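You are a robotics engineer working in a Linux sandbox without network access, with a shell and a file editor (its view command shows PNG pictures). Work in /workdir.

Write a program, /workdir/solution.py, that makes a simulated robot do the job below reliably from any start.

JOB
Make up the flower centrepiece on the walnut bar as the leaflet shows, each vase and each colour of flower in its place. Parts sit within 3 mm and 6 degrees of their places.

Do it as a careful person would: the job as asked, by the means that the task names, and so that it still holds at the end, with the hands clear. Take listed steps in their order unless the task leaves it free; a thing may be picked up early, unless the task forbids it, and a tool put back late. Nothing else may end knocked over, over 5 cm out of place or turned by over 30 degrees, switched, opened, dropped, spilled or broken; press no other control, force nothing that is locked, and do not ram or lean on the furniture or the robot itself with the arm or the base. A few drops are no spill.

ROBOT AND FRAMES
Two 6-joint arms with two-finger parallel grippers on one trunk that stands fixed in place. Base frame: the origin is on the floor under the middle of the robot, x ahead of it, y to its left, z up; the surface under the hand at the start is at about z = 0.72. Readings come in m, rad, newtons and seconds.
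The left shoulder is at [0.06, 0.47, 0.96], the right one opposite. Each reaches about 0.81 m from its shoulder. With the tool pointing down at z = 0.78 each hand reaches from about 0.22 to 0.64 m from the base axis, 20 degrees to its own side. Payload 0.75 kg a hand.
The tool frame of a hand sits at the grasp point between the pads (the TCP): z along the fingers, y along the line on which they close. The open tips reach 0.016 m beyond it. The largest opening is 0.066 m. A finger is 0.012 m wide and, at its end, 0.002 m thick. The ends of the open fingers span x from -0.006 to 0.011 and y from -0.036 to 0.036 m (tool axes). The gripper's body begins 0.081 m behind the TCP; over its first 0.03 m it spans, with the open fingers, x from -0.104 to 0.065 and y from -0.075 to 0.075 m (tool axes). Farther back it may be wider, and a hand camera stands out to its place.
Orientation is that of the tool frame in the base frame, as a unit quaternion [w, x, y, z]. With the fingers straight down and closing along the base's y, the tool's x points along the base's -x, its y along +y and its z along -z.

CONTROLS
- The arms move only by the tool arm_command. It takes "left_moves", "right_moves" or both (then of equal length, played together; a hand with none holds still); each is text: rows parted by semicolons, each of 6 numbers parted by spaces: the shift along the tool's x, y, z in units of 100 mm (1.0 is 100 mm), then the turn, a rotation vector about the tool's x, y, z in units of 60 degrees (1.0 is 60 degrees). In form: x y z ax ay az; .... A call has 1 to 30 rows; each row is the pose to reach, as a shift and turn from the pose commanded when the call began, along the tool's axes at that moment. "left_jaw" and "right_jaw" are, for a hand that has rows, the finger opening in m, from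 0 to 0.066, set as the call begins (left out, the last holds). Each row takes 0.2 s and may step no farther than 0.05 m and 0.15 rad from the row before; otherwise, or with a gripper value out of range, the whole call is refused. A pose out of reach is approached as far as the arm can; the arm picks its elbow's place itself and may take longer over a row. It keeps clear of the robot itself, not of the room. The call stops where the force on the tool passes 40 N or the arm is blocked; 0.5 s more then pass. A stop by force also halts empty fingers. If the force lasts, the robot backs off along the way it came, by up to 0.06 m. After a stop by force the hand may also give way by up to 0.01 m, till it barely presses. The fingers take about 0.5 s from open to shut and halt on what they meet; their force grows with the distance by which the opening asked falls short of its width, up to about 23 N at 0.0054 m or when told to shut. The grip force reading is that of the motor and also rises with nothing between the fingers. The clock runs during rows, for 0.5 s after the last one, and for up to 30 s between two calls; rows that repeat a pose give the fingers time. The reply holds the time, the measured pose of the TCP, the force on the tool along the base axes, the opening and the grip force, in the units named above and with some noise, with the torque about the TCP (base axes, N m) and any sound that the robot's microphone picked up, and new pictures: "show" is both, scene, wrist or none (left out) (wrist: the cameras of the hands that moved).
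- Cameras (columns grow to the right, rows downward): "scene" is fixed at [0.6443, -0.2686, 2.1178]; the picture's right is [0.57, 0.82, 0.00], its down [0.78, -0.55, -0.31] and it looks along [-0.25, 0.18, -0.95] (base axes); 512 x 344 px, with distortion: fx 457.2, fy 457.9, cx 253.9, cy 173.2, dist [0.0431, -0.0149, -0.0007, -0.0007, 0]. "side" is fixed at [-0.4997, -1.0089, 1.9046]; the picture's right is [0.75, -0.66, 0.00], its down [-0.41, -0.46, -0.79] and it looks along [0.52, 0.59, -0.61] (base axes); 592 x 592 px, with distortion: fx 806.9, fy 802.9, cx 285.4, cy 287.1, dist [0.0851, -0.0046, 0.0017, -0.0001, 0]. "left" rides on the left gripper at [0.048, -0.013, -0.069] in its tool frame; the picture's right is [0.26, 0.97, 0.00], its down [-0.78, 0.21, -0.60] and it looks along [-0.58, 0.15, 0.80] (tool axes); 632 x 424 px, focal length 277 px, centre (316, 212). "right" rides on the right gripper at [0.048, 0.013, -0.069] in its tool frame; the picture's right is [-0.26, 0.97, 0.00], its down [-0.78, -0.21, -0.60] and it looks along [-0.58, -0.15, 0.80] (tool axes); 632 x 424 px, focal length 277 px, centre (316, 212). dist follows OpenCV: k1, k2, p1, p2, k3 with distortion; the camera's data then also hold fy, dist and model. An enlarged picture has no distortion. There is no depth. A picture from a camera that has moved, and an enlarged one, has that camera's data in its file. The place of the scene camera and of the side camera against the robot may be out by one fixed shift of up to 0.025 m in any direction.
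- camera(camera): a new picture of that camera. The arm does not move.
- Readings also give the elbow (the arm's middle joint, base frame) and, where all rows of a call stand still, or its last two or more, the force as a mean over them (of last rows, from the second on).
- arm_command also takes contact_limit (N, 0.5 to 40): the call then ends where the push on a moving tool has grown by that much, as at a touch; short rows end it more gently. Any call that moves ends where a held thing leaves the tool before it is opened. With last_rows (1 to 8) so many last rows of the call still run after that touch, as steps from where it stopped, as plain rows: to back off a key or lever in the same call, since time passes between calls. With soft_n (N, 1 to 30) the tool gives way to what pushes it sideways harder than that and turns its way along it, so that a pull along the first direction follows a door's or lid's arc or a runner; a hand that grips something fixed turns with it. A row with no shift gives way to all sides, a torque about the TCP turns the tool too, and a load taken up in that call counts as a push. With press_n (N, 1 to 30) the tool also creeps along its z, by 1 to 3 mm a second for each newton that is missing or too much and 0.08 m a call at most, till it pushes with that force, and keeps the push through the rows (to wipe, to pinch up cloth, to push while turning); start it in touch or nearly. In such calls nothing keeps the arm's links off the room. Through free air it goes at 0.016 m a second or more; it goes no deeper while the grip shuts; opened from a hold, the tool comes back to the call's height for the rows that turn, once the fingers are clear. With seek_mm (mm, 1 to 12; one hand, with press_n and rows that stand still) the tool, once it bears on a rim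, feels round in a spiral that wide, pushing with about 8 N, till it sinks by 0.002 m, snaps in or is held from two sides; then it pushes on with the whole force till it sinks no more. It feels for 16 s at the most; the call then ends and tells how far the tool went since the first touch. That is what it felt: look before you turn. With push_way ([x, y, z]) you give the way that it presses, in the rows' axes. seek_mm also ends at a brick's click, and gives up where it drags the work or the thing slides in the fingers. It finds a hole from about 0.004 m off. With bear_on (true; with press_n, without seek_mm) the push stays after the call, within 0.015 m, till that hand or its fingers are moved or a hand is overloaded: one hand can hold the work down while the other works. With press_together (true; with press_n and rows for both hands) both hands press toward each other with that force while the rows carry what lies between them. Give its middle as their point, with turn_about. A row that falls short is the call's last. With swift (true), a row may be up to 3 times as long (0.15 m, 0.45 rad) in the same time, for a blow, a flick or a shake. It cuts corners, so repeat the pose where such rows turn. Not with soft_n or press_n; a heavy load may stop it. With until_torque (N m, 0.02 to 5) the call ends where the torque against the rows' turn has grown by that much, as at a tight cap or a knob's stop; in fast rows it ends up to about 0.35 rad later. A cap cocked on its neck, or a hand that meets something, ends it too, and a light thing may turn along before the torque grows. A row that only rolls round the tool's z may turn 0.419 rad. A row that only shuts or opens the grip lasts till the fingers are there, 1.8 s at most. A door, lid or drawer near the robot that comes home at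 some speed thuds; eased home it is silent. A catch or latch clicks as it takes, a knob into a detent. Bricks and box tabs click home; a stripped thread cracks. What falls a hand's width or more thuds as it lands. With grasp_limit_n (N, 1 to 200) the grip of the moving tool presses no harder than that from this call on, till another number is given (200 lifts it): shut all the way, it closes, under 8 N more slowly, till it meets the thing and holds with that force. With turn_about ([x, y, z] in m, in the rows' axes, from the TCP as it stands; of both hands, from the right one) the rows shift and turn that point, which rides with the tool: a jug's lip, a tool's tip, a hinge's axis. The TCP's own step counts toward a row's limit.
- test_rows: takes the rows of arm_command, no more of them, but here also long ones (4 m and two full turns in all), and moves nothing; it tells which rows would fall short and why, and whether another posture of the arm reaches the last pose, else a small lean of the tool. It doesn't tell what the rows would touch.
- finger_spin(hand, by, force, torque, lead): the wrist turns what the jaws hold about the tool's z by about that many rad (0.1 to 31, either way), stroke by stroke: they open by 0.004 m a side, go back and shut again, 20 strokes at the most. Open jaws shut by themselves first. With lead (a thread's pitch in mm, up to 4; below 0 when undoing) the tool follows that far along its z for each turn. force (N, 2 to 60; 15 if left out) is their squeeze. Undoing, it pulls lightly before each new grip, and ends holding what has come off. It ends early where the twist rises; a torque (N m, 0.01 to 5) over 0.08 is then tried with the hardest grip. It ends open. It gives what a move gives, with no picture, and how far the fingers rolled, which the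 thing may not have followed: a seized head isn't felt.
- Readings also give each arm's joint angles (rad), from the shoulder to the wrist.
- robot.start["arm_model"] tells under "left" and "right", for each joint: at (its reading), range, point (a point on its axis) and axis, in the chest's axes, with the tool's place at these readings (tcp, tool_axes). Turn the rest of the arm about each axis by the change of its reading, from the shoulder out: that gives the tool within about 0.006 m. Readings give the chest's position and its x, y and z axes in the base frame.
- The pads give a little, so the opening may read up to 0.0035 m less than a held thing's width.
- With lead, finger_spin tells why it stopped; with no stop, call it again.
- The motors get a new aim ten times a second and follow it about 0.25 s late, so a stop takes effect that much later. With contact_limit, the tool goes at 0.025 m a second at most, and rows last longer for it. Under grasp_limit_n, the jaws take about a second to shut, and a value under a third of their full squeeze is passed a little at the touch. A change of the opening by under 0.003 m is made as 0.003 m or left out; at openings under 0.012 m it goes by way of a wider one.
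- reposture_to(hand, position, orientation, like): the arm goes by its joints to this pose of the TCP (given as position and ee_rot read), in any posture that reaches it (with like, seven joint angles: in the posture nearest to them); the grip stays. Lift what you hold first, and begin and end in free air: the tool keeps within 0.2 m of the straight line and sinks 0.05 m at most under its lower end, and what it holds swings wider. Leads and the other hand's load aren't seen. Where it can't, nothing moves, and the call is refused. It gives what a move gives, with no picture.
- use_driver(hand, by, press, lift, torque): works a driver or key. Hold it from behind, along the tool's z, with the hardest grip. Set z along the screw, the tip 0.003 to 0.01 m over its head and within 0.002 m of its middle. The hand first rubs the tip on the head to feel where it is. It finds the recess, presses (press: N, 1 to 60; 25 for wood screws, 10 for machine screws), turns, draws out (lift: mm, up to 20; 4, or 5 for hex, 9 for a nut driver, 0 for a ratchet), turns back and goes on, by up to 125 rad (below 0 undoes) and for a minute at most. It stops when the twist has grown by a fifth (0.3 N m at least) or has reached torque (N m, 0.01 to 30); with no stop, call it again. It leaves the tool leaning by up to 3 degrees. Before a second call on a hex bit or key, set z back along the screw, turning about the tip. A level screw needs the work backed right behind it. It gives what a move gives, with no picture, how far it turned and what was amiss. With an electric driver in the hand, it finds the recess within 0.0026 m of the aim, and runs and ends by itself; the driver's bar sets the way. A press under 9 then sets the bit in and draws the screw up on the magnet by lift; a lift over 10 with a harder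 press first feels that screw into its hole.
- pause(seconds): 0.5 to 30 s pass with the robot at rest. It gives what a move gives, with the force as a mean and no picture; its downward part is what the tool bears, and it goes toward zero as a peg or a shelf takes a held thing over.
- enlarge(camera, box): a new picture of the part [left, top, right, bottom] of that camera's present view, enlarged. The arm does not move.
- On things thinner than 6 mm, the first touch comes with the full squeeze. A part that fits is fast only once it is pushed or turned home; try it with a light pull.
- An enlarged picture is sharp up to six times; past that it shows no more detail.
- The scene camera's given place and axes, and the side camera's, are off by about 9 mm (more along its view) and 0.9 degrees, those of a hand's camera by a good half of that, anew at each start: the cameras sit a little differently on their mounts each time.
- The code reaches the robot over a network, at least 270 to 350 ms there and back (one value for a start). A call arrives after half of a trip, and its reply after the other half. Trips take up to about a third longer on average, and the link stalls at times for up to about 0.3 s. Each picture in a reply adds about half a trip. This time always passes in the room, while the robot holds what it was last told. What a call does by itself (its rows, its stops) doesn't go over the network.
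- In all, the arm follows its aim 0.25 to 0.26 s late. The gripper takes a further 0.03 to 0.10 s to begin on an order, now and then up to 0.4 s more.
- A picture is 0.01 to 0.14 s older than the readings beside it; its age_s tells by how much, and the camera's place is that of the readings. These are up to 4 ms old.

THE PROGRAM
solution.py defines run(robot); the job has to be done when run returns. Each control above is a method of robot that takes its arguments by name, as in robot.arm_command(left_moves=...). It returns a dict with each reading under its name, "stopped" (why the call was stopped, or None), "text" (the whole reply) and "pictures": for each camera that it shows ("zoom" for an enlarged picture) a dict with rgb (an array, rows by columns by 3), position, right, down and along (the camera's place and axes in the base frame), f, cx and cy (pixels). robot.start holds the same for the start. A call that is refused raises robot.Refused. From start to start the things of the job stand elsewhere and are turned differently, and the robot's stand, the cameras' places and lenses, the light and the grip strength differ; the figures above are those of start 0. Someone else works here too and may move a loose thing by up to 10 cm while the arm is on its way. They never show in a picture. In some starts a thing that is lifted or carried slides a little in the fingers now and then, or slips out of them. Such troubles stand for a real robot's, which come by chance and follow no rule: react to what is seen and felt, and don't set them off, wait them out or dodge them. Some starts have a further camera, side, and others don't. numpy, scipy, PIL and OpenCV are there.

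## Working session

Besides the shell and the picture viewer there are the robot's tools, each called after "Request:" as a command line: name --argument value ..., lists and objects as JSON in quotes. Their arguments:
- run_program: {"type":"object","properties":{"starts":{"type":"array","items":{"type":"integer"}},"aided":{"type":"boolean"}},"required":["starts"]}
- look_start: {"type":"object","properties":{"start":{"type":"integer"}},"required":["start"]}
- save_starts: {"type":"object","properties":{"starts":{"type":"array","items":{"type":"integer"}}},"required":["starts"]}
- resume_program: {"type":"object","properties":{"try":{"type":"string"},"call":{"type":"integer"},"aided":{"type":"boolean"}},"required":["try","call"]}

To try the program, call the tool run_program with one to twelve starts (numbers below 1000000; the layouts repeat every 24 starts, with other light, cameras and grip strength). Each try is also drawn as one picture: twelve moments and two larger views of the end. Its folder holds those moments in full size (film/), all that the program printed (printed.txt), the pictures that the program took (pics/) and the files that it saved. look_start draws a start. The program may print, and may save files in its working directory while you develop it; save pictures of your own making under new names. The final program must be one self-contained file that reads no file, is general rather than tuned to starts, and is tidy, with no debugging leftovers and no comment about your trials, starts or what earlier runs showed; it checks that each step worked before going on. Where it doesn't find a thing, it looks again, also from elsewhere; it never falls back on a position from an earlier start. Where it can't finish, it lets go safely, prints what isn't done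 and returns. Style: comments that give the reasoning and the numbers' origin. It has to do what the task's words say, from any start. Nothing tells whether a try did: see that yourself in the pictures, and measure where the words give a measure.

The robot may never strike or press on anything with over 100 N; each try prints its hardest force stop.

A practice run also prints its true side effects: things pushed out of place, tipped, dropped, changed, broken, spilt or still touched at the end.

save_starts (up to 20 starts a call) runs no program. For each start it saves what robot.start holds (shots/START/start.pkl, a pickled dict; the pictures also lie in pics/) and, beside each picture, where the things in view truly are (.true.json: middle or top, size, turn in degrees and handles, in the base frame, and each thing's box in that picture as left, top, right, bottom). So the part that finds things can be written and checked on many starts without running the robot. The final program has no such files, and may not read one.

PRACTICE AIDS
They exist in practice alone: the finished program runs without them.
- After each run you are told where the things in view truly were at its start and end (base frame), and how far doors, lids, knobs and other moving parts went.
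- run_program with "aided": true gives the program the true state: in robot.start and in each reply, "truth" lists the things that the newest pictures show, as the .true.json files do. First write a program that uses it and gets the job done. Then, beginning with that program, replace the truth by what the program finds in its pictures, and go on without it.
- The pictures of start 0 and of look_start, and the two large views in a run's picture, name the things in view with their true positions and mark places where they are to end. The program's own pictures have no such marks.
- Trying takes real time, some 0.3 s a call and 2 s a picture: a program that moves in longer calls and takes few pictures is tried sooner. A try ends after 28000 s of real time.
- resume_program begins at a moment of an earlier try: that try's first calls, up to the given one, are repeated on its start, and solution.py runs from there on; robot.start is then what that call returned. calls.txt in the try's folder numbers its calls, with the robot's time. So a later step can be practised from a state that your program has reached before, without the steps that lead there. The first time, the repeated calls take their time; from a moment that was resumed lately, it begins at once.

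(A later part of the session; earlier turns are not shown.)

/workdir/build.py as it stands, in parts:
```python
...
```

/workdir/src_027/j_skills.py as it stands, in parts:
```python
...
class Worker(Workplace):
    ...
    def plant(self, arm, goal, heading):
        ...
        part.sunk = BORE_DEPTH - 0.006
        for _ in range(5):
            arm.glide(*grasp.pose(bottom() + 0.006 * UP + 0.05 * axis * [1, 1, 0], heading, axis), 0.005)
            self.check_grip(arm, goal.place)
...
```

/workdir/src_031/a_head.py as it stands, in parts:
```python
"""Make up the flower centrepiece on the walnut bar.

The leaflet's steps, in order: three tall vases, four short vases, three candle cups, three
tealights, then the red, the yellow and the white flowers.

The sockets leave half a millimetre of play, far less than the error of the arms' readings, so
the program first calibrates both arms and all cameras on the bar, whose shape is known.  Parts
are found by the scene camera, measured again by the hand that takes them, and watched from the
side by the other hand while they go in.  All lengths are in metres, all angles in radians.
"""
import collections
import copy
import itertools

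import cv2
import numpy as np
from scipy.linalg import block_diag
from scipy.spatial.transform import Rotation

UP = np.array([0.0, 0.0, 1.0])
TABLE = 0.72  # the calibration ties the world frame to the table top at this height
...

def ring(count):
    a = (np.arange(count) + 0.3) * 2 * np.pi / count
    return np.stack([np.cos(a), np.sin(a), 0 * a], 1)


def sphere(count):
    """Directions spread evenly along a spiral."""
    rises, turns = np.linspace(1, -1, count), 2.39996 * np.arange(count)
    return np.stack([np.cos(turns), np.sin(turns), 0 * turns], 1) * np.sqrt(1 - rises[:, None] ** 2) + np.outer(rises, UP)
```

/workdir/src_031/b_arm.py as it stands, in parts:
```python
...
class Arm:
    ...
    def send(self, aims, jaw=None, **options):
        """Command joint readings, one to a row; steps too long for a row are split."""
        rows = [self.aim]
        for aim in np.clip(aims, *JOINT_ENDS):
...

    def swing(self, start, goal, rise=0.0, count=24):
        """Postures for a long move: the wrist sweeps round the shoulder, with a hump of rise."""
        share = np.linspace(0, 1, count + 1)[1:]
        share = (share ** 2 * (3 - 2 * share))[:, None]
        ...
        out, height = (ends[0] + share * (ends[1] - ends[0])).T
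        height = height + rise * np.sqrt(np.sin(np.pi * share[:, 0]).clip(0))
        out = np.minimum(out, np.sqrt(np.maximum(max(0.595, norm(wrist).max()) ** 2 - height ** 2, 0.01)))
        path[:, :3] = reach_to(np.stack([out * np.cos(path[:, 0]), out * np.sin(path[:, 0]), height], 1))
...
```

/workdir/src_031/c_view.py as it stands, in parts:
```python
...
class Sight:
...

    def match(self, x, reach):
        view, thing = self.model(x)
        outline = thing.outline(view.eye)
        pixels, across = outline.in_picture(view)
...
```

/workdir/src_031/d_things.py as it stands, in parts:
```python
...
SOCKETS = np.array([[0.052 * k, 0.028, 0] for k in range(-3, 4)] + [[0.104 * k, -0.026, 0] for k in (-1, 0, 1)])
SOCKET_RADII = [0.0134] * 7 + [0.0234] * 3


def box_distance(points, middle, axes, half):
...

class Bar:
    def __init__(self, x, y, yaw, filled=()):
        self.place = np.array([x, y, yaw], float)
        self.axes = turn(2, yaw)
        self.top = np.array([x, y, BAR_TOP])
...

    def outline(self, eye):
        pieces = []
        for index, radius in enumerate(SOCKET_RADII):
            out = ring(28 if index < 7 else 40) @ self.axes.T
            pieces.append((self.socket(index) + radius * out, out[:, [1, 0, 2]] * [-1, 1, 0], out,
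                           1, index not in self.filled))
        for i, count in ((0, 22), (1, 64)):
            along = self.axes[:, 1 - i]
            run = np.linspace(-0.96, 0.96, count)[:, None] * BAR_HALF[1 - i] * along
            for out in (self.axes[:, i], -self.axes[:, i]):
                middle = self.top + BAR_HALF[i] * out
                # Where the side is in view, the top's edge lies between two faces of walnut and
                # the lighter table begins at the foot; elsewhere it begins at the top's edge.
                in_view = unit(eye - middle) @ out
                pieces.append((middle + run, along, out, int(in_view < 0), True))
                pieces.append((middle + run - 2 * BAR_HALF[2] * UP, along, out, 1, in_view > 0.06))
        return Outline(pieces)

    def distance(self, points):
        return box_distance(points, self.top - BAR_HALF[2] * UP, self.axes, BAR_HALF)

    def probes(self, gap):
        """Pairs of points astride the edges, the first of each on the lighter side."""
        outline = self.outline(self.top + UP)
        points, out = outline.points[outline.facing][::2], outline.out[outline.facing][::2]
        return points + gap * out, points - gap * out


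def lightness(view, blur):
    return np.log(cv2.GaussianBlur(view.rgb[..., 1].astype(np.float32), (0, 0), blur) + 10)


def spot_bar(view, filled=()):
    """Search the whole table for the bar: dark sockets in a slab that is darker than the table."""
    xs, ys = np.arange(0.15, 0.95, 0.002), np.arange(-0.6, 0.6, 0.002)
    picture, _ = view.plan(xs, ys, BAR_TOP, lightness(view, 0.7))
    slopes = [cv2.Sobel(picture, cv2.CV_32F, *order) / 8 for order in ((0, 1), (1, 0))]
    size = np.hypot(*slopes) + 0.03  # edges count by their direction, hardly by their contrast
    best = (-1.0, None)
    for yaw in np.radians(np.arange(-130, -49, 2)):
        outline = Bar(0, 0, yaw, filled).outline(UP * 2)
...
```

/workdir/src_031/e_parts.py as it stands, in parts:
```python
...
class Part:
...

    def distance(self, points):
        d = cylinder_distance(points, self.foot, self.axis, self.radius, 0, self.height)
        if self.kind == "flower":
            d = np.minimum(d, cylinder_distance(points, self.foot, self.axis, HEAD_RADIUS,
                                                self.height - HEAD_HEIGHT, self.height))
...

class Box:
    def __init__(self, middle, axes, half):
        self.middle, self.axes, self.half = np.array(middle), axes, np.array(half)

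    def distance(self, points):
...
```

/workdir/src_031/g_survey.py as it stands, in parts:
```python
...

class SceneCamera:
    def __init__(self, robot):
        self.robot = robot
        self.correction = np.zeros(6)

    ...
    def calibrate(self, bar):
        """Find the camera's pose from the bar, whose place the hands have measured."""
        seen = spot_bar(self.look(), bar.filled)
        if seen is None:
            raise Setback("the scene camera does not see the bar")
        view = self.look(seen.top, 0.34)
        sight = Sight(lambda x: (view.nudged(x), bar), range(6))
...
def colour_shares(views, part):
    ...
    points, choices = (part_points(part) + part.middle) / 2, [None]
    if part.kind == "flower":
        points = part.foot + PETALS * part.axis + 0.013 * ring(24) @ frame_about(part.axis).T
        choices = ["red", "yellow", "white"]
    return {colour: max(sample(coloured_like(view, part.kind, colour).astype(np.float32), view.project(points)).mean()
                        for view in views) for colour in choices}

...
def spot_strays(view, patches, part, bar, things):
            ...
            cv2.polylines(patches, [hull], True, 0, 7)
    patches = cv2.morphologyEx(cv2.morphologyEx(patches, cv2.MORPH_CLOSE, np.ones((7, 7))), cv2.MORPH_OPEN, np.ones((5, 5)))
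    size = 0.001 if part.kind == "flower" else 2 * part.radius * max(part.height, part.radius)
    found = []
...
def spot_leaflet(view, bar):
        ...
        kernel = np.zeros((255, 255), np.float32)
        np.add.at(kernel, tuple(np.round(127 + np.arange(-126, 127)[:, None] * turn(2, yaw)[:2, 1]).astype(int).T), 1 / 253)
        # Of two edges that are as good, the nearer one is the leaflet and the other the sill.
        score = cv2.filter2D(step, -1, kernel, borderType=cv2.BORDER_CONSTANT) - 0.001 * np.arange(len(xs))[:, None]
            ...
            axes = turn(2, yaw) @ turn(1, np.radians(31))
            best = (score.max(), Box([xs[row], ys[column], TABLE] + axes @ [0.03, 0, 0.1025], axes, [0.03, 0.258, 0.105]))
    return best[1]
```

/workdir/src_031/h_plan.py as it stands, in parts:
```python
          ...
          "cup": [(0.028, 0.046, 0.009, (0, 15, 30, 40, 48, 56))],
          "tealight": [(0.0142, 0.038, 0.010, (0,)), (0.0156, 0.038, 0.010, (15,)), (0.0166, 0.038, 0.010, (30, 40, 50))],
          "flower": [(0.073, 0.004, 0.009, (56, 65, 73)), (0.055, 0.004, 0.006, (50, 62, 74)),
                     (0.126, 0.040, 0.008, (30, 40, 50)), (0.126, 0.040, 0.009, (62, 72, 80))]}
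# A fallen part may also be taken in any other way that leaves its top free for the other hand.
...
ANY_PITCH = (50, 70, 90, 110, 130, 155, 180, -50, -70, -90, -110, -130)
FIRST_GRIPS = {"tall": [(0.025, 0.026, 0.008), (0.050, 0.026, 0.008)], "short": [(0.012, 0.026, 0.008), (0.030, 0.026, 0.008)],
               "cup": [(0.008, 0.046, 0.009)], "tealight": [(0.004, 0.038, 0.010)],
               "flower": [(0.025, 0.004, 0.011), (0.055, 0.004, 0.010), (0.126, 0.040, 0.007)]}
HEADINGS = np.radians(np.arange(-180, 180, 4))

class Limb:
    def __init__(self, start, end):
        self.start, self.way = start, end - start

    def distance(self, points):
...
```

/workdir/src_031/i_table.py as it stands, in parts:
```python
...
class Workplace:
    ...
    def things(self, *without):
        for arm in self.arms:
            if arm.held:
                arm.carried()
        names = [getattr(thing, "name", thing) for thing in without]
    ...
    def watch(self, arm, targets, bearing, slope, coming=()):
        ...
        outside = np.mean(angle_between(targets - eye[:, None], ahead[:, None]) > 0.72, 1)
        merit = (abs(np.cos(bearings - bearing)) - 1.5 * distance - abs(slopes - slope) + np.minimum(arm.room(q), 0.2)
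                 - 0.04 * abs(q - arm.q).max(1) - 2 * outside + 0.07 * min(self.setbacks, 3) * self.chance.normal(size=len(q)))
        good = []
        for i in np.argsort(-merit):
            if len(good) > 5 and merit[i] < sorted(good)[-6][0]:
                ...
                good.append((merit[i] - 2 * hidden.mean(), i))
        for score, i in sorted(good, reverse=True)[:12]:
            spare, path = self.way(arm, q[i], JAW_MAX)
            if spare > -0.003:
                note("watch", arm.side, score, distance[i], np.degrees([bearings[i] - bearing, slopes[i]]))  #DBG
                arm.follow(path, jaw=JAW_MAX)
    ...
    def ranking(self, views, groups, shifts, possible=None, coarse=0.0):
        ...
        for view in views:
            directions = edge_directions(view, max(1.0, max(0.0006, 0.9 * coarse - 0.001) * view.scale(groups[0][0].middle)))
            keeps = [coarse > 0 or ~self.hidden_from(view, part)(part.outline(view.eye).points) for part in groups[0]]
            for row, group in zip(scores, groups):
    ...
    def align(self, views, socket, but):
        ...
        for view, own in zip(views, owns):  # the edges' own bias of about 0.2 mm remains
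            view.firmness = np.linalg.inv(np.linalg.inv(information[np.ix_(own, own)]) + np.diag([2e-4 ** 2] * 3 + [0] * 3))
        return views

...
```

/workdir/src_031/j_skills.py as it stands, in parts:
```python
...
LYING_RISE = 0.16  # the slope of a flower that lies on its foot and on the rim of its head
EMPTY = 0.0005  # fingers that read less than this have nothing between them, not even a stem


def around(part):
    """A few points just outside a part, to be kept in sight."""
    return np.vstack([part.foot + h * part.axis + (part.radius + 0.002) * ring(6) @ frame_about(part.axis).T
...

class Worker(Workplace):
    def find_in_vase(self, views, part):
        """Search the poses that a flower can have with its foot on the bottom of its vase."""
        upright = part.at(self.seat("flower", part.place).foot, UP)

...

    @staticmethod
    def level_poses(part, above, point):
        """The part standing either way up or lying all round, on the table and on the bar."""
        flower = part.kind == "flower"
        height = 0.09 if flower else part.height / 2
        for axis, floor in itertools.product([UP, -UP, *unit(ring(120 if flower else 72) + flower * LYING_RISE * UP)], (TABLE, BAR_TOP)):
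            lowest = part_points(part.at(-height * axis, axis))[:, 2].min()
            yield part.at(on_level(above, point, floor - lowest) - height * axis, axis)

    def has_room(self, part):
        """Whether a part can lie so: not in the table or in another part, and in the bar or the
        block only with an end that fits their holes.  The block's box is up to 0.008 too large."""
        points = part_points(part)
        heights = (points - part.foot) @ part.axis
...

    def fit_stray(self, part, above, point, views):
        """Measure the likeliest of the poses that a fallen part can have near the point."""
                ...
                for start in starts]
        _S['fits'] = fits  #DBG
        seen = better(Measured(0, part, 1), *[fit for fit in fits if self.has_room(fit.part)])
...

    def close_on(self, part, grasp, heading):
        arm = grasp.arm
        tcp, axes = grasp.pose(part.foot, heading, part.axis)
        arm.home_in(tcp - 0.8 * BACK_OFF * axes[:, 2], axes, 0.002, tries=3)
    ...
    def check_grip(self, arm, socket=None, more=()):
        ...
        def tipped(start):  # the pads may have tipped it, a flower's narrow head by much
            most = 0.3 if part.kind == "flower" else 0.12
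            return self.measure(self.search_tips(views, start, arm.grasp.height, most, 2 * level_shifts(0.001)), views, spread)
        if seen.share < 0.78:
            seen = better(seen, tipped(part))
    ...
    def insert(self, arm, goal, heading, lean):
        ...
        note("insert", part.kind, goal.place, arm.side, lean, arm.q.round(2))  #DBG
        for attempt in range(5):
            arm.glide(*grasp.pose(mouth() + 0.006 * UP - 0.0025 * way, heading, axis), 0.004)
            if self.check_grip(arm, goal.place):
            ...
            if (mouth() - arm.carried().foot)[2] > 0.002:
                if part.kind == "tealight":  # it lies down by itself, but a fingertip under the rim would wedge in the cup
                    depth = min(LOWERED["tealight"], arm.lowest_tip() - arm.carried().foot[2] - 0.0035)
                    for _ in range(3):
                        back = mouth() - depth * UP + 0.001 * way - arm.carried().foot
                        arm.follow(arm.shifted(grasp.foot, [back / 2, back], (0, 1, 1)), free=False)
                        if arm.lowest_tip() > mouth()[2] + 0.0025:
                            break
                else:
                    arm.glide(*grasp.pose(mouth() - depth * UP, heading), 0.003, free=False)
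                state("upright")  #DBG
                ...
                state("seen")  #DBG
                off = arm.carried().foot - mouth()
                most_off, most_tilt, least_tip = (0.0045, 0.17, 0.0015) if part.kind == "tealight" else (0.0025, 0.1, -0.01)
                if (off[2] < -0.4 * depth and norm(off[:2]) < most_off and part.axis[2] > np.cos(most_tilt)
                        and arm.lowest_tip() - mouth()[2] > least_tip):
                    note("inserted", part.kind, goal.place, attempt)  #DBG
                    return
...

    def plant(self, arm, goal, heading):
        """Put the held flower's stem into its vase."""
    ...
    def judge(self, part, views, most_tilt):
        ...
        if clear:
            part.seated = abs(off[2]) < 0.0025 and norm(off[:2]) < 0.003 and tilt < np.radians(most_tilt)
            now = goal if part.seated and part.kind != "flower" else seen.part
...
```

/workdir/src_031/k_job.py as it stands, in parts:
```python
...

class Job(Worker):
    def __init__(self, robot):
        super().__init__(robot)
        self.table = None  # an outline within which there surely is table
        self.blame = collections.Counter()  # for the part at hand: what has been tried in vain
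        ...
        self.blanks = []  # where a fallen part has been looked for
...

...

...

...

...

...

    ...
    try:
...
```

```bash
cd /workdir && python3 - <<'E'
from dev import *
# ---- a_head
sub('src/a_head.py','''"""Make up the flower centrepiece on the walnut bar.

The leaflet's steps, in order: three tall vases, four short vases, three candle cups, three
tealights, then the red, the yellow and the white flowers.

The sockets leave half a millimetre of play, far less than the error of the arms' readings, so
the program first calibrates both arms and all cameras on the bar, whose shape is known.  Parts
are found by the scene camera, measured again by the hand that takes them, and watched from the
side by the other hand while they go in.  All lengths are in metres, all angles in radians.
"""''','''"""Make up the flower centrepiece on the walnut bar.

The leaflet's steps, in order: three tall vases, four short vases, three candle cups, three
tealights, then the red, the yellow and the white flowers.

The sockets leave half a millimetre of play, far less than the error of the arms' readings, so
the program first calibrates both arms and all cameras on the bar, whose shape is known.  Parts
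are found by the scene camera, measured again by the hand that takes them, and watched from the
side by the other hand while they go in.  What one hand cannot both take and place goes to the
other by way of the table or, a flower, in the air.  Each part is measured once it has been let
go, and the whole work again at the end; what sits badly is set anew, what has fallen is sought.

Everything is measured in the same way: a model's outline is pulled onto the edges in pictures,
and the share of its points that then lie within a pixel of an edge tells whether the thing is
there.  That share is 0.8 to 1 for a thing in plain view, and about a half by chance.

The file runs from the bottom up: arms, pictures, things, calibration, the view from above,
planning, moving about, taking and placing, and last the job.  Lengths are in metres and angles
in radians, unless degrees are named.  Sockets count from 0 here, and from 1 in what is printed.
"""''')
sub('src/a_head.py','''    """Directions spread evenly along a spiral."""
    rises, turns = np.linspace(1, -1, count), 2.39996 * np.arange(count)
    return np.stack([np.cos(turns), np.sin(turns), 0 * turns], 1) * np.sqrt(1 - rises[:, None] ** 2) + np.outer(rises, UP)
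''','''    """Directions spread evenly along a spiral, each turned from the last by the golden angle."""
    rises, turns = np.linspace(1, -1, count), 2.39996 * np.arange(count)
    out = np.sqrt(1 - rises ** 2)
    return np.stack([out * np.cos(turns), out * np.sin(turns), rises], 1)
''')
sub('src/a_head.py','''def ring(count):
''','''def ring(count):
    """Points round the level unit circle, none of them on an axis."""
''')
# ---- b_arm
sub('src/b_arm.py','''    def swing(self, start, goal, rise=0.0, count=24):
        """Postures for a long move: the wrist sweeps round the shoulder, with a hump of rise."""
''','''    @staticmethod
    def swing(start, goal, count=24):
        """Postures for a long move, in which the wrist sweeps round the shoulder, short of the
        0.6 at which the elbow is stretched."""
''')
sub('src/b_arm.py','''        height = height + rise * np.sqrt(np.sin(np.pi * share[:, 0]).clip(0))
''','')
sub('src/b_arm.py','''        """Command joint readings, one to a row; steps too long for a row are split."""
''','''        """Command joint readings, one to a row; steps near a row's 0.05 and 0.15 rad are split."""
''')
# ---- c_view
sub('src/c_view.py','''    def match(self, x, reach):
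''','''    def match(self, x, reach):
        """Pair each point that is in sight with an edge."""
''')
# ---- d_things
sub('src/d_things.py','''class Bar:
''','''class Bar:
    """The walnut bar, lying on the table."""

''')
sub('src/d_things.py','''    def outline(self, eye):
''','''    def outline(self, eye):
        """The rims of its sockets, and its edges."""
''')
# ---- e_parts
s=open('src/e_parts.py').read()
a=s.index('    def outline(self, eye):'); b=s.index('class Box:')
s=s[:a]+'''    def outline(self, eye):
        """Its two flanks as seen from the eye, and its ends."""
        flower = self.kind == "flower"
        offset = eye - self.foot
        rise = offset @ self.axis
        toward = unit(offset - rise * self.axis)
        side, away = np.cross(self.axis, toward), max(offset @ toward, 1e-4)
        cos = min(self.radius / away, 1.0)  # of the angle at which the eye's rays graze it
        heights = np.arange(0.003, self.height - (0.019 if flower else 0.002), 0.002)
        shown = (heights > self.sunk + 0.002) & (cos < 0.7)
        if flower:
            depth = self.height - HEAD_HEIGHT - heights  # under the head, whose rim hides what is behind it
            shown &= depth * (away - HEAD_RADIUS) > (rise - self.height + HEAD_HEIGHT) * HEAD_RADIUS
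        pieces = []
        for sign in (1, -1):
            out = cos * toward + sign * np.sqrt(1 - cos ** 2) * side
            flank = self.foot + self.radius * out + heights[:, None] * self.axis
            pieces.append((flank, self.axis, out, int(flower), shown))
        return Outline(pieces + (self.flower_ends if flower else self.rims)(toward, side, away, rise))

    def flower_ends(self, toward, side, away, rise):
        """The calyx; then the stem's round end, and the heart, a ball flattened to 0.68.  The eye is
        that far away from the axis and that high over the foot."""
        pieces, above = [], (rise - self.height) / away
        heights = np.linspace(0.0028, 0.0072, 7)[:, None]
        cos = np.clip(CALYX_FLARE * (rise - CALYX_APEX) / away, -1, 1)
        shown = (PETALS - CALYX_APEX - heights[:, 0]) * (away - HEAD_RADIUS) > (rise - PETALS) * HEAD_RADIUS
        for sign in (1, -1):
            out = cos * toward + sign * np.sqrt(1 - cos ** 2) * side
            along = self.axis + CALYX_FLARE * out
            flank = self.foot + CALYX_APEX * self.axis + heights * along
            pieces.append((flank, along, out, 1, shown & (abs(cos) < 0.6)))
        balls = (self.radius, self.radius, 1.0, 12), (HEART_HEIGHT, HEART_RADIUS, 0.68, 44)
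        for height, radius, flat, count in balls:
            squash = np.eye(3) + (flat - 1) * np.outer(self.axis, self.axis)
            up = unit(np.cross(np.linalg.solve(squash, away * toward + (rise - height) * self.axis), side))
            out = ring(count) @ np.array([side, up, 0 * up])
            along = ring(count) @ np.array([up, -side, 0 * up]) @ squash
            if flat == 1:
                shown = (out @ up < 0) & (self.sunk == 0)
            else:  # from low down the petals cover its lower half
                shown = (above > 0.6) | (above > 0.15) & (out @ up > 0.3)
            pieces.append((self.foot + height * self.axis + radius * out @ squash, along, out, int(flat == 1), shown))
        return pieces

    def rims(self, toward, side, away, rise):
        """The circles round the foot, the top and the mouth of a vase, cup or tealight."""
        cos, above = min(self.radius / away, 1.0), (rise - self.height) / away
        out = ring(int(self.radius / 0.0004)) @ np.array([toward, side, self.axis])
        along, near = np.cross(self.axis, out), out @ toward > cos + 0.15
        vase = self.kind in ("tall", "short")  # whose top does not stand out against its near side
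        pieces = [(self.foot + self.radius * out + self.chamfer * self.axis, along, out,
                   0, (near | (rise < 0)) & (self.sunk == 0)),
                  (self.top + (self.radius - 0.0002) * out - 0.0002 * self.axis, along, out,
                   0, ~near | (above > 0.2 and not vase) if above > 0 else near)]
        if vase:
            pieces.append((self.top + self.mouth * out, along, out, 0, above > 0.3))
        elif self.kind == "cup":  # its rounded rim ends inside 0.9 mm down, and it has a seam 8.4 mm down
            pieces.append((self.top + self.mouth * out - 0.0009 * self.axis, along, out,
                           0, (out @ toward < -0.4) & (above > 0.15)))
            pieces.append((self.top + self.radius * out - 0.0084 * self.axis, along, out, 0, out @ toward > cos + 0.35))
        return pieces


'''+s[b:]
open('src/e_parts.py','w').write(s)
sub('src/e_parts.py','''class Box:
''','''class Box:
    """The block, the leaflet, or anything else that is only to be kept clear of."""

''')
# ---- g_survey
sub('src/g_survey.py','''class SceneCamera:
''','''class SceneCamera:
    """The fixed camera over the table, with the correction of its given pose."""

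''')
sub('src/g_survey.py','''        seen = spot_bar(self.look(), bar.filled)
        if seen is None:
            raise Setback("the scene camera does not see the bar")
''','''        seen = spot_bar(self.look(), bar.filled) or bar
''')
sub('src/g_survey.py','''    patches = cv2.morphologyEx(cv2.morphologyEx(patches, cv2.MORPH_CLOSE, np.ones((7, 7))), cv2.MORPH_OPEN, np.ones((5, 5)))
''','''    patches = cv2.morphologyEx(patches, cv2.MORPH_CLOSE, np.ones((7, 7)))
    patches = cv2.morphologyEx(patches, cv2.MORPH_OPEN, np.ones((5, 5)))
''')
sub('src/g_survey.py','''        np.add.at(kernel, tuple(np.round(127 + np.arange(-126, 127)[:, None] * turn(2, yaw)[:2, 1]).astype(int).T), 1 / 253)
''','''        edge = 127 + np.arange(-126, 127)[:, None] * turn(2, yaw)[:2, 1]
        np.add.at(kernel, tuple(np.round(edge).astype(int).T), 1 / len(edge))
''')
sub('src/g_survey.py','''            best = (score.max(), Box([xs[row], ys[column], TABLE] + axes @ [0.03, 0, 0.1025], axes, [0.03, 0.258, 0.105]))
''','''            middle = [xs[row], ys[column], TABLE] + axes @ [0.03, 0, 0.1025]
            best = (score.max(), Box(middle, axes, [0.03, 0.258, 0.105]))
''')
# ---- h_plan
sub('src/h_plan.py','''          "tealight": [(0.0142, 0.038, 0.010, (0,)), (0.0156, 0.038, 0.010, (15,)), (0.0166, 0.038, 0.010, (30, 40, 50))],
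''','''          "tealight": [(0.0142, 0.038, 0.010, (0,)), (0.0156, 0.038, 0.010, (15,)),
                       (0.0166, 0.038, 0.010, (30, 40, 50))],
''')
sub('src/h_plan.py','''FIRST_GRIPS = {"tall": [(0.025, 0.026, 0.008), (0.050, 0.026, 0.008)], "short": [(0.012, 0.026, 0.008), (0.030, 0.026, 0.008)],
''','''FIRST_GRIPS = {"tall": [(0.025, 0.026, 0.008), (0.050, 0.026, 0.008)],
               "short": [(0.012, 0.026, 0.008), (0.030, 0.026, 0.008)],
''')
sub('src/h_plan.py','''class Limb:
''','''class Limb:
    """An upper arm or forearm, as a rod that is thick enough to take in its motors."""

''')
# ---- i_table
sub('src/i_table.py','''        merit = (abs(np.cos(bearings - bearing)) - 1.5 * distance - abs(slopes - slope) + np.minimum(arm.room(q), 0.2)
                 - 0.04 * abs(q - arm.q).max(1) - 2 * outside + 0.07 * min(self.setbacks, 3) * self.chance.normal(size=len(q)))
''','''        merit = (abs(np.cos(bearings - bearing)) - 1.5 * distance - abs(slopes - slope) + np.minimum(arm.room(q), 0.2)
                 - 0.04 * abs(q - arm.q).max(1) - 2 * outside)
        merit += 0.07 * min(self.setbacks, 3) * self.chance.normal(size=len(q))
''')
sub('src/i_table.py','''        for score, i in sorted(good, reverse=True)[:12]:''','''        for _, i in sorted(good, reverse=True)[:12]:''')
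sub('src/i_table.py','''note("watch", arm.side, score,''','''note("watch", arm.side, _,''')
sub('src/i_table.py','''            directions = edge_directions(view, max(1.0, max(0.0006, 0.9 * coarse - 0.001) * view.scale(groups[0][0].middle)))
''','''            blur = max(0.0006, 0.9 * coarse - 0.001) * view.scale(groups[0][0].middle)  # so that no step skips an edge
            directions = edge_directions(view, max(1.0, blur))
''')
sub('src/i_table.py','''            view.firmness = np.linalg.inv(np.linalg.inv(information[np.ix_(own, own)]) + np.diag([2e-4 ** 2] * 3 + [0] * 3))
''','''            covariance = np.linalg.inv(information[np.ix_(own, own)]) + np.diag([2e-4 ** 2] * 3 + [0] * 3)
            view.firmness = np.linalg.inv(covariance)
''')
# ---- j_skills
sub('src/j_skills.py','''class Worker(Workplace):
''','''class Worker(Workplace):
    """The single things that the hands can do with a part, each checked by pictures."""

''')
sub('src/j_skills.py','''        for axis, floor in itertools.product([UP, -UP, *unit(ring(120 if flower else 72) + flower * LYING_RISE * UP)], (TABLE, BAR_TOP)):
''','''        lying = unit(ring(120 if flower else 72) + flower * LYING_RISE * UP)
        for axis, floor in itertools.product([UP, -UP, *lying], (TABLE, BAR_TOP)):
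''')
s=open('src/j_skills.py').read()
a=s.index('    def fit_stray'); b=s.index("        _S['fits']")
s=s[:a]+'''    def likely_poses(self, part, above, point, views, step):
        """Five level poses and five others, all unlike, that a coarse search favours."""
        flower = part.kind == "flower"
        thick = copy.copy(part)
        thick.radius = max(part.radius, 0.004)  # a thicker stem is harder to miss
        around_level = level_shifts(0.016 if flower else 0.009) * step / 0.001
        near = np.arange(-3, 4) * step
        sinks = np.outer(np.arange(-0.003, 0.004 if flower else 0.017, 0.003), unit(point - above.eye))  # into a socket
        around_resting = (grid(near, near, [0]) + sinks[:, None]).reshape(-1, 3)
        likely = []
        for poses, shifts in ((self.level_poses, around_level), (self.resting_poses, around_resting)):
            count = len(likely) + 5
            for found, in self.ranking(views, [[pose] for pose in poses(thick, above, point)], shifts, coarse=step):
                apart = [norm(found.foot - other.foot) + norm(found.top - other.top) for other in likely]
                if len(likely) < count and min(apart, default=1) > 0.018:
                    likely.append(part.at(found.foot, found.axis))
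        return likely

    def fit_stray(self, part, above, point, views):
        """Measure the likeliest of the poses that a fallen part can have near the point."""
        snap("stray", self, part, above, point, views)  #DBG
        flower = part.kind == "flower"
        telling = [view.by_green() if flower else view for view in views + [above]]
        step, spread = 0.003 if flower else 0.002, [0.003] * 3 + [0.05] * 2
        shifts = grid(*[np.arange(-2, 3) * step / 2] * 3)
        fits = [self.measure(self.search_tips(telling[:-1], start, part.height / 2, 0.1, shifts), views, spread)
                for start in self.likely_poses(part, above, point, telling, step)]
'''+s[b:]
open('src/j_skills.py','w').write(s)
sub('src/j_skills.py','''            return self.measure(self.search_tips(views, start, arm.grasp.height, most, 2 * level_shifts(0.001)), views, spread)
''','''            start = self.search_tips(views, start, arm.grasp.height, most, 2 * level_shifts(0.001))
            return self.measure(start, views, spread)
''')
sub('src/j_skills.py','''    def close_on(self, part, grasp, heading):
''','''    def close_on(self, part, grasp, heading):
        """Go the last stretch along the fingers and shut them; their opening tells whether they have it."""
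''')
sub('src/j_skills.py','''        for attempt in range(5):
''','''        for _ in range(5):
''')
sub('src/j_skills.py','''note("inserted", part.kind, goal.place, attempt)''','''note("inserted", part.kind, goal.place, _)''')
sub('src/j_skills.py','''                if part.kind == "tealight":  # it lies down by itself, but a fingertip under the rim would wedge in the cup
                    depth = min(LOWERED["tealight"], arm.lowest_tip() - arm.carried().foot[2] - 0.0035)
                    for _ in range(3):
                        back = mouth() - depth * UP + 0.001 * way - arm.carried().foot
                        arm.follow(arm.shifted(grasp.foot, [back / 2, back], (0, 1, 1)), free=False)
                        if arm.lowest_tip() > mouth()[2] + 0.0025:
                            break
                else:
''','''                if part.kind == "tealight":
                    depth = self.ease_back(arm, mouth() + 0.001 * way)
                else:
''')
sub('src/j_skills.py','''                off = arm.carried().foot - mouth()
                most_off, most_tilt, least_tip = (0.0045, 0.17, 0.0015) if part.kind == "tealight" else (0.0025, 0.1, -0.01)
                if (off[2] < -0.4 * depth and norm(off[:2]) < most_off and part.axis[2] > np.cos(most_tilt)
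                        and arm.lowest_tip() - mouth()[2] > least_tip):
''','''                off = arm.carried().foot - mouth()
                most_off, most_tilt, least_tip = IN_RECESS if part.kind == "tealight" else IN_SOCKET
                if (off[2] < -0.4 * depth and norm(off[:2]) < most_off and part.axis[2] > np.cos(most_tilt)
                        and arm.lowest_tip() - mouth()[2] > least_tip):
''')
sub('src/j_skills.py','''    def plant(self, arm, goal, heading):''','''    @staticmethod
    def ease_back(arm, mouth):
        """Leave a tealight leaning in the mouth of its cup.  It lies down by itself, but a fingertip
        under the rim would wedge in the cup.  Returns how deep it is to be."""
        depth = min(LOWERED["tealight"], arm.lowest_tip() - arm.carried().foot[2] - 0.0035)
        for _ in range(3):
            back = mouth - depth * UP - arm.carried().foot
            arm.follow(arm.shifted(arm.grasp.foot, [back / 2, back], (0, 1, 1)), free=False)
            if arm.lowest_tip() > mouth[2] + 0.0025:
                break
        return depth

    def plant(self, arm, goal, heading):''')
sub('src/j_skills.py','''EMPTY = 0.0005  # fingers that read less than this have nothing between them, not even a stem
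''','''EMPTY = 0.0005  # fingers that read less than this have nothing between them, not even a stem
# A held part is in its hole if it is no farther off and tilted no more than the play and the
# measurement's error allow, with the fingertips at least that high over the rim.
IN_SOCKET, IN_RECESS = (0.0025, 0.1, -0.01), (0.0045, 0.17, 0.0015)
''')
sub('src/j_skills.py','''                    for arm in self.arms:
                        self.watch(arm, np.vstack([around(part) for part in here]), self.bar.ahead - stance[0] * arm.out, stance[1])
''','''                    targets, (aside, slope) = np.vstack([around(part) for part in here]), stance
                    for arm in self.arms:
                        self.watch(arm, targets, self.bar.ahead - aside * arm.out, slope)
''')
sub('src/j_skills.py','''            part.seated = abs(off[2])''','''            # The job allows 3 mm; a part that has caught on something stands higher than that.
            part.seated = abs(off[2])''')
# ---- k_job
sub('src/k_job.py','''class Job(Worker):
''','''class Job(Worker):
    """What to do next, by which plan, and what to do when that fails."""

''')
sub('src/k_job.py','''    def prepare(self):
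        for arm in self.arms:
            arm.settle_at(arm.parked())
        bar = spot_bar(self.camera.look())
        if bar is None:
            raise Setback("the bar is not to be seen")
        calibration = Calibration(self.arms, bar)
''','''    def first_sight(self):
        """The bar as the scene camera shows it, or else a hand from high over everything."""
        bar = spot_bar(self.camera.look())
        for arm in self.arms:
            if bar is None:
                arm.follow(arm.swing(arm.q, arm.solve(np.array([0.31, 0.05 * arm.out, 1.02]), tool_axes(0, 0.2))))
                bar = spot_bar(arm.look())
                arm.follow(arm.swing(arm.q, arm.parked()))
        if bar is None:
            raise Setback("the bar is not to be seen")
        return bar

    def prepare(self):
        """Find the bar, calibrate the arms and the cameras on it, and take stock."""
        for arm in self.arms:
            arm.settle_at(arm.parked())
        calibration = Calibration(self.arms, self.first_sight())
''')
sub('src/k_job.py','''        sockets = np.array([self.bar.socket(index) + 0.003 * UP for index in range(len(SOCKETS))])
        for arm in self.arms:
''','''        sockets = self.bar.over_sockets()
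        for arm in self.arms:
''')
sub('src/d_things.py','''    def outline(self, eye):
        """The rims''','''    def over_sockets(self):
        return self.top + SOCKETS @ self.axes.T + 0.003 * UP

    def outline(self, eye):
        """The rims''')
sub('src/k_job.py','''        """Check from above that the bar is where it was; if it is not, look for it all over."""
        for anywhere''','''        """Check from above that the bar is where it was; if it does not show there, look for it all
        over, and at last with a free hand."""
        before = self.bar
        for anywhere''')
sub('src/k_job.py','''                    return
        raise Setback("the bar is not to be seen")

    def survey''','''                    return
        self.set_bar(before)
        arm = next(arm for arm in self.arms if not arm.held)
        note("NB bar by hand")  #DBG
        self.align([self.watch(arm, before.over_sockets(), before.ahead, 0.8)], MIDDLE_CUP, None)
        self.park(arm)

    def survey''')
sub('src/k_job.py','self.align([arm.look()], 8, None)','self.align([arm.look()], MIDDLE_CUP, None)')
sub('src/d_things.py','''SOCKET_RADII = [0.0134] * 7 + [0.0234] * 3
''','''SOCKET_RADII = [0.0134] * 7 + [0.0234] * 3
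MIDDLE_CUP = 8
''')
sub('src/k_job.py','''            self.parts += self.upright_in(view, self.parts)
''','''            self.block = self.block or spot_block(view, self.bar)
            self.parts += self.upright_in(view, self.parts)
''')
sub('src/k_job.py','''                arm.glide(tcp + (pull + lead) * way + aside + 0.005 * UP, turn(2, -0.1 * arm.out) @ axes, 0.003, free=False)
''','''                twisted = turn(2, -0.1 * arm.out) @ axes
                arm.glide(tcp + (pull + lead) * way + aside + 0.005 * UP, twisted, 0.003, free=False)
''')
sub('src/k_job.py','''    def to_do(self):
        done = [(part.kind, part.place) for part in self.parts if part.seated]
        return [(kind, colour, index) for kind, colour, places in STEPS for index in places if (kind, index) not in done]
''','''    def to_do(self):
        """The kind, colour and socket of each part that is not yet seated, in the leaflet's order."""
        done = [(part.kind, part.place) for part in self.parts if part.seated]
        return [(kind, colour, index) for kind, colour, places in STEPS for index in places
                if (kind, index) not in done]
''')
sub('src/k_job.py','''        self.inspect([part for part in self.parts if not part.mouth and part.seated and part not in self.unsure], most_tilt)
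''','''        topmost = [part for part in self.parts if part.seated and not part.mouth]
        self.inspect([part for part in topmost if part not in self.unsure], most_tilt)
''')
sub('src/k_job.py','''        unrest = abs(rise - LYING_RISE) if part.kind == "flower" else np.minimum(abs(rise) + 0.1, np.arccos(rise.clip(-1, 1)))
''','''        if part.kind == "flower":
            unrest = abs(rise - LYING_RISE)
        else:
            unrest = np.minimum(abs(rise) + 0.1, np.arccos(rise.clip(-1, 1)))
''')
sub('src/k_job.py','''            if min(clearance(arm, q, grasp.release, solids).min(), nearest(solids, tcp + load @ axes.T).min() - 0.006) > 0:
''','''            if clearance(arm, q, grasp.release, solids).min() > 0 and nearest(solids, tcp + load @ axes.T).min() > 0.006:
''')
sub('src/k_job.py','''    def fill(self, step):
''','''    def fill(self, step):
        """Look again, as far as the last move calls for it, and make the next one."""
''')
sub('src/k_job.py','''    def work(self):
''','''    def work(self):
        """Fill the sockets in order and review the whole, till a review finds nothing amiss."""
''')
sub('src/k_job.py','''def run(robot):
''','''def run(robot):
    """Do the job, end with empty hands clear of it, and say what is not done."""
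''')
sub('src/k_job.py','''        self.unsure = []  # parts that were put in their places but could not be made out there
''','''        self.unsure = []  # parts that were put in their places but could not be made out there
        # A fit or a search also fails, for want of points, on a picture that shows nothing of use.
        self.troubles = (Setback, robot.Refused, ValueError, IndexError, cv2.error)
''')
sub('src/k_job.py','except (Setback, self.robot.Refused) as setback:','except self.troubles as setback:',2)
sub('src/k_job.py','except (Setback, robot.Refused) as setback:','except job.troubles as setback:')
sub('src/k_job.py','''                note("SETBACK", setback)  #DBG
''','''                note("SETBACK", setback, "" if isinstance(setback, Setback) else "\\nNB EXC " + _tb.format_exc())  #DBG
''')
E
grep -n "swing(" src/*.py; python3 build.py final; python3 ex/lint.py; cat ex/rp.py
```

```text
src/b_arm.py:257:    def swing(start, goal, count=24):
src/f_calib.py:93:                arm.follow(arm.swing(arm.q, q, count=int(abs(q - arm.q).max() / 0.15) + 3))
src/f_calib.py:95:            arm.follow(arm.swing(arm.q, arm.parked()))
src/i_table.py:74:            across = arm.swing(up[-1], down[0], count=int(abs(up[-1] - down[0]).max() / 0.1) + 4)
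src/k_job.py:42:                arm.follow(arm.swing(arm.q, arm.solve(np.array([0.31, 0.05 * arm.out, 1.02]), tool_axes(0, 0.2))))
src/k_job.py:44:                arm.follow(arm.swing(arm.q, arm.parked()))
2673 lines
unused local ranking row 1615
unused local ranking row 1617
undefined set()
no docstring: ['distance']
long [(2652, 121)]
blank runs []
import sys,time,resource,faulthandler; sys.path.insert(0,'/workdir')
from dev import *
faulthandler.enable()
r=sys.argv[1]; S=code(rundir(r)+'/solution.py'); L=log(r); print(len(L))
R=Replay(L,S); t=time.time()
S._S['f']=open('/tmp/notes_rp.txt','w')
try: S._run(R)
except Halt:
    import traceback; print(''.join(traceback.format_exc().splitlines(True)[-12:]))
print(R.i,time.time()-t,resource.getrusage(0).ru_maxrss/1e3,'MB')
```

```bash
cd /workdir && python3 - <<'E'
from dev import *
sub('src/k_job.py','''            if clearance(arm, q, grasp.release, solids).min() > 0 and nearest(solids, tcp + load @ axes.T).min() > 0.006:
''','''            hand_clear = clearance(arm, q, grasp.release, solids).min() > 0
            if hand_clear and nearest(solids, tcp + load @ axes.T).min() > 0.006:
''')
sub('src/e_parts.py','''    def distance(self, points):
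        p = (points - self.tcp) @ self.axes
''','''    def distance(self, points):
        """To the two wedges that are its fingers, and to the boxes of its body."""
        p = (points - self.tcp) @ self.axes
''')
E
cat > ex/rq.py <<'E'
# replay a run with the PRESENT sources and compare the commands
import sys,time,re; sys.path.insert(0,'/workdir')
from dev import *
r=sys.argv[1]; S=code(); L=log(r); worst=[0,0]
class R(Replay):
    def __getattr__(s,name):
        f=Replay.__getattr__(s,name)
        def call(**k):
            out=f(**k); a,b=([float(x) for x in re.findall(r'-?\d+\.?\d*(?:e-?\d+)?',str(sorted(d.items())))] for d in (k,L[s.i][1]))
            d=np.abs(np.subtract(a,b)).max(initial=0) if len(a)==len(b) else 99
            if d>worst[0]: worst[:]=d,s.i
            if d>50: raise Halt()
            return out
        return call
R=R(L,S,int(sys.argv[2]) if len(sys.argv)>2 else 10**9); t=time.time(); S._S['f']=open('/tmp/notes_%s.txt'%r,'w')
try: S._run(R)
except Halt: pass
print(r,R.i,'of',len(L),'worst',worst,'%.0fs'%(time.time()-t))
E
(python3 ex/rq.py 031_start92 > /tmp/a.txt 2>&1) & (python3 ex/rq.py 031_start94 > /tmp/b.txt 2>&1); wait; tail -5 /tmp/a.txt /tmp/b.txt
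```

```text
tail: option used in invalid context -- 5
```

```bash
cd /workdir && tail -n 5 /tmp/a.txt; tail -n 5 /tmp/b.txt; python3 - <<'E'
from dev import *
import json
S=code(); S.note=lambda *a:N.append(a); N=[]; o=[]
for k in range(24):
    st=pickle.load(open('/workdir/shots/%d/start.pkl'%k,'rb')); f=glob.glob('/workdir/shots/%d/pics/*scene*.true.json'%k)[0]; T=json.load(open(f)); T=T if isinstance(T,list) else T['things']
    b=[t for t in T if 'bar' in t['name']][0]; r=''
    for side in ('left','right'):
        v=S.View(st['pictures'][side]); bar=S.spot_bar(v)
        r+=' %s%.2f/%.0f'%(side[0],N[-1][1],1000*S.norm(N[-1][2][:2]-b['centre'][:2]))
    o.append('%d:%s'%(k,r))
print('; '.join(o))
E
```

```text
031_start92 321 of 1309 worst [99, 321] 106s
031_start94 410 of 1494 worst [99, 410] 127s
0: l0.47/27 r0.29/25; 1: l0.40/8 r0.24/9; 2: l0.45/8 r0.40/39; 3: l0.37/13 r0.30/83; 4: l0.25/144 r0.20/261; 5: l0.41/19 r0.31/44; 6: l0.43/14 r0.28/230; 7: l0.47/21 r0.30/366; 8: l0.37/30 r0.38/23; 9: l0.48/22 r0.27/392; 10: l0.38/5 r0.28/106; 11: l0.46/20 r0.30/38; 12: l0.39/3 r0.29/133; 13: l0.36/12 r0.31/542; 14: l0.34/25 r0.44/13; 15: l0.47/18 r0.39/24; 16: l0.45/11 r0.32/253; 17: l0.40/14 r0.39/98; 18: l0.31/10 r0.30/184; 19: l0.33/8 r0.35/154; 20: l0.52/6 r0.32/209; 21: l0.50/6 r0.33/484; 22: l0.28/61 r0.33/505; 23: l0.42/100 r0.31/325
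```

```bash
cd /workdir && sed -i 's/            if d>worst\[0\]: worst\[:\]=d,s.i/            if d>3*worst[0]: worst[:]=d,s.i; print(s.i,name,d,flush=True)/' ex/rq.py && (python3 ex/rq.py 031_start92 330 > /tmp/a.txt 2>&1) & (cd /workdir; sleep 1; sed 's/S=code();/S=code(rundir(r)+"\/solution.py");/' ex/rq.py > /tmp/rq0.py; python3 /tmp/rq0.py 031_start92 330 > /tmp/b.txt 2>&1); wait; cat /tmp/a.txt; echo; cat /tmp/b.txt
```

```text
70 arm_command 1.0000000000287557e-06
72 arm_command 5.000000000032756e-06
84 arm_command 1.700000000015578e-05
90 arm_command 7.100000000000032e-05
127 arm_command 0.00025999999999998247
147 arm_command 0.0009530000000000094
171 arm_command 0.0028919999999998947
302 arm_command 0.013708999999999999
305 enlarge 2.0
321 arm_command 99
031_start92 321 of 1309 worst [99, 321] 112s

70 arm_command 1.0000000000287557e-06
72 arm_command 5.000000000032756e-06
84 arm_command 1.700000000015578e-05
90 arm_command 7.100000000000032e-05
127 arm_command 0.00025999999999998247
147 arm_command 0.0009530000000000094
171 arm_command 0.0028919999999998947
302 arm_command 0.013708999999999999
305 enlarge 2.0
321 arm_command 99
031_start92 321 of 1309 worst [99, 321] 111s
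```

```bash
cd /workdir && python3 - <<'E'
from dev import *
A=code(rundir('031_start92')+'/solution.py'); B=code(); g=np.random.default_rng(1); w=0
for k in A.SHAPES:
    for i in range(200):
        f,ax,e=g.normal(size=3)*.1,A.unit(g.normal(size=3)),g.normal(size=3)*.3; s=g.choice([0,.01])
        p,q=A.Part(k,f,ax),B.Part(k,f,ax); p.sunk=q.sunk=s; a,b=p.outline(e),q.outline(e)
        for n in a.__dict__: w=max(w,abs(getattr(a,n).astype(float)-getattr(b,n)).max())
print('outline diff',w, abs(A.sphere(100)-B.sphere(100)).max())
E
python3 ex/s7.py 030_start87:487 030_start82:115; rm -rf src_032; cp -r src src_032; python3 build.py dev
```

```text
outline diff 2.1371793224034263e-15 0.0
87 487 red old 0.97 new 0.98 [ 0.42  -0.181  0.786] [-0. -0. -1.] 98 81 86 61 88 98 52 98 40 53 64s
82 115 tall old 0.93 new 0.93 [0.515 0.014 0.763] [ 0.47 -0.88 -0.02] 89 93 90 92 43 74 70 58 61 55 41s
2799 lines
```

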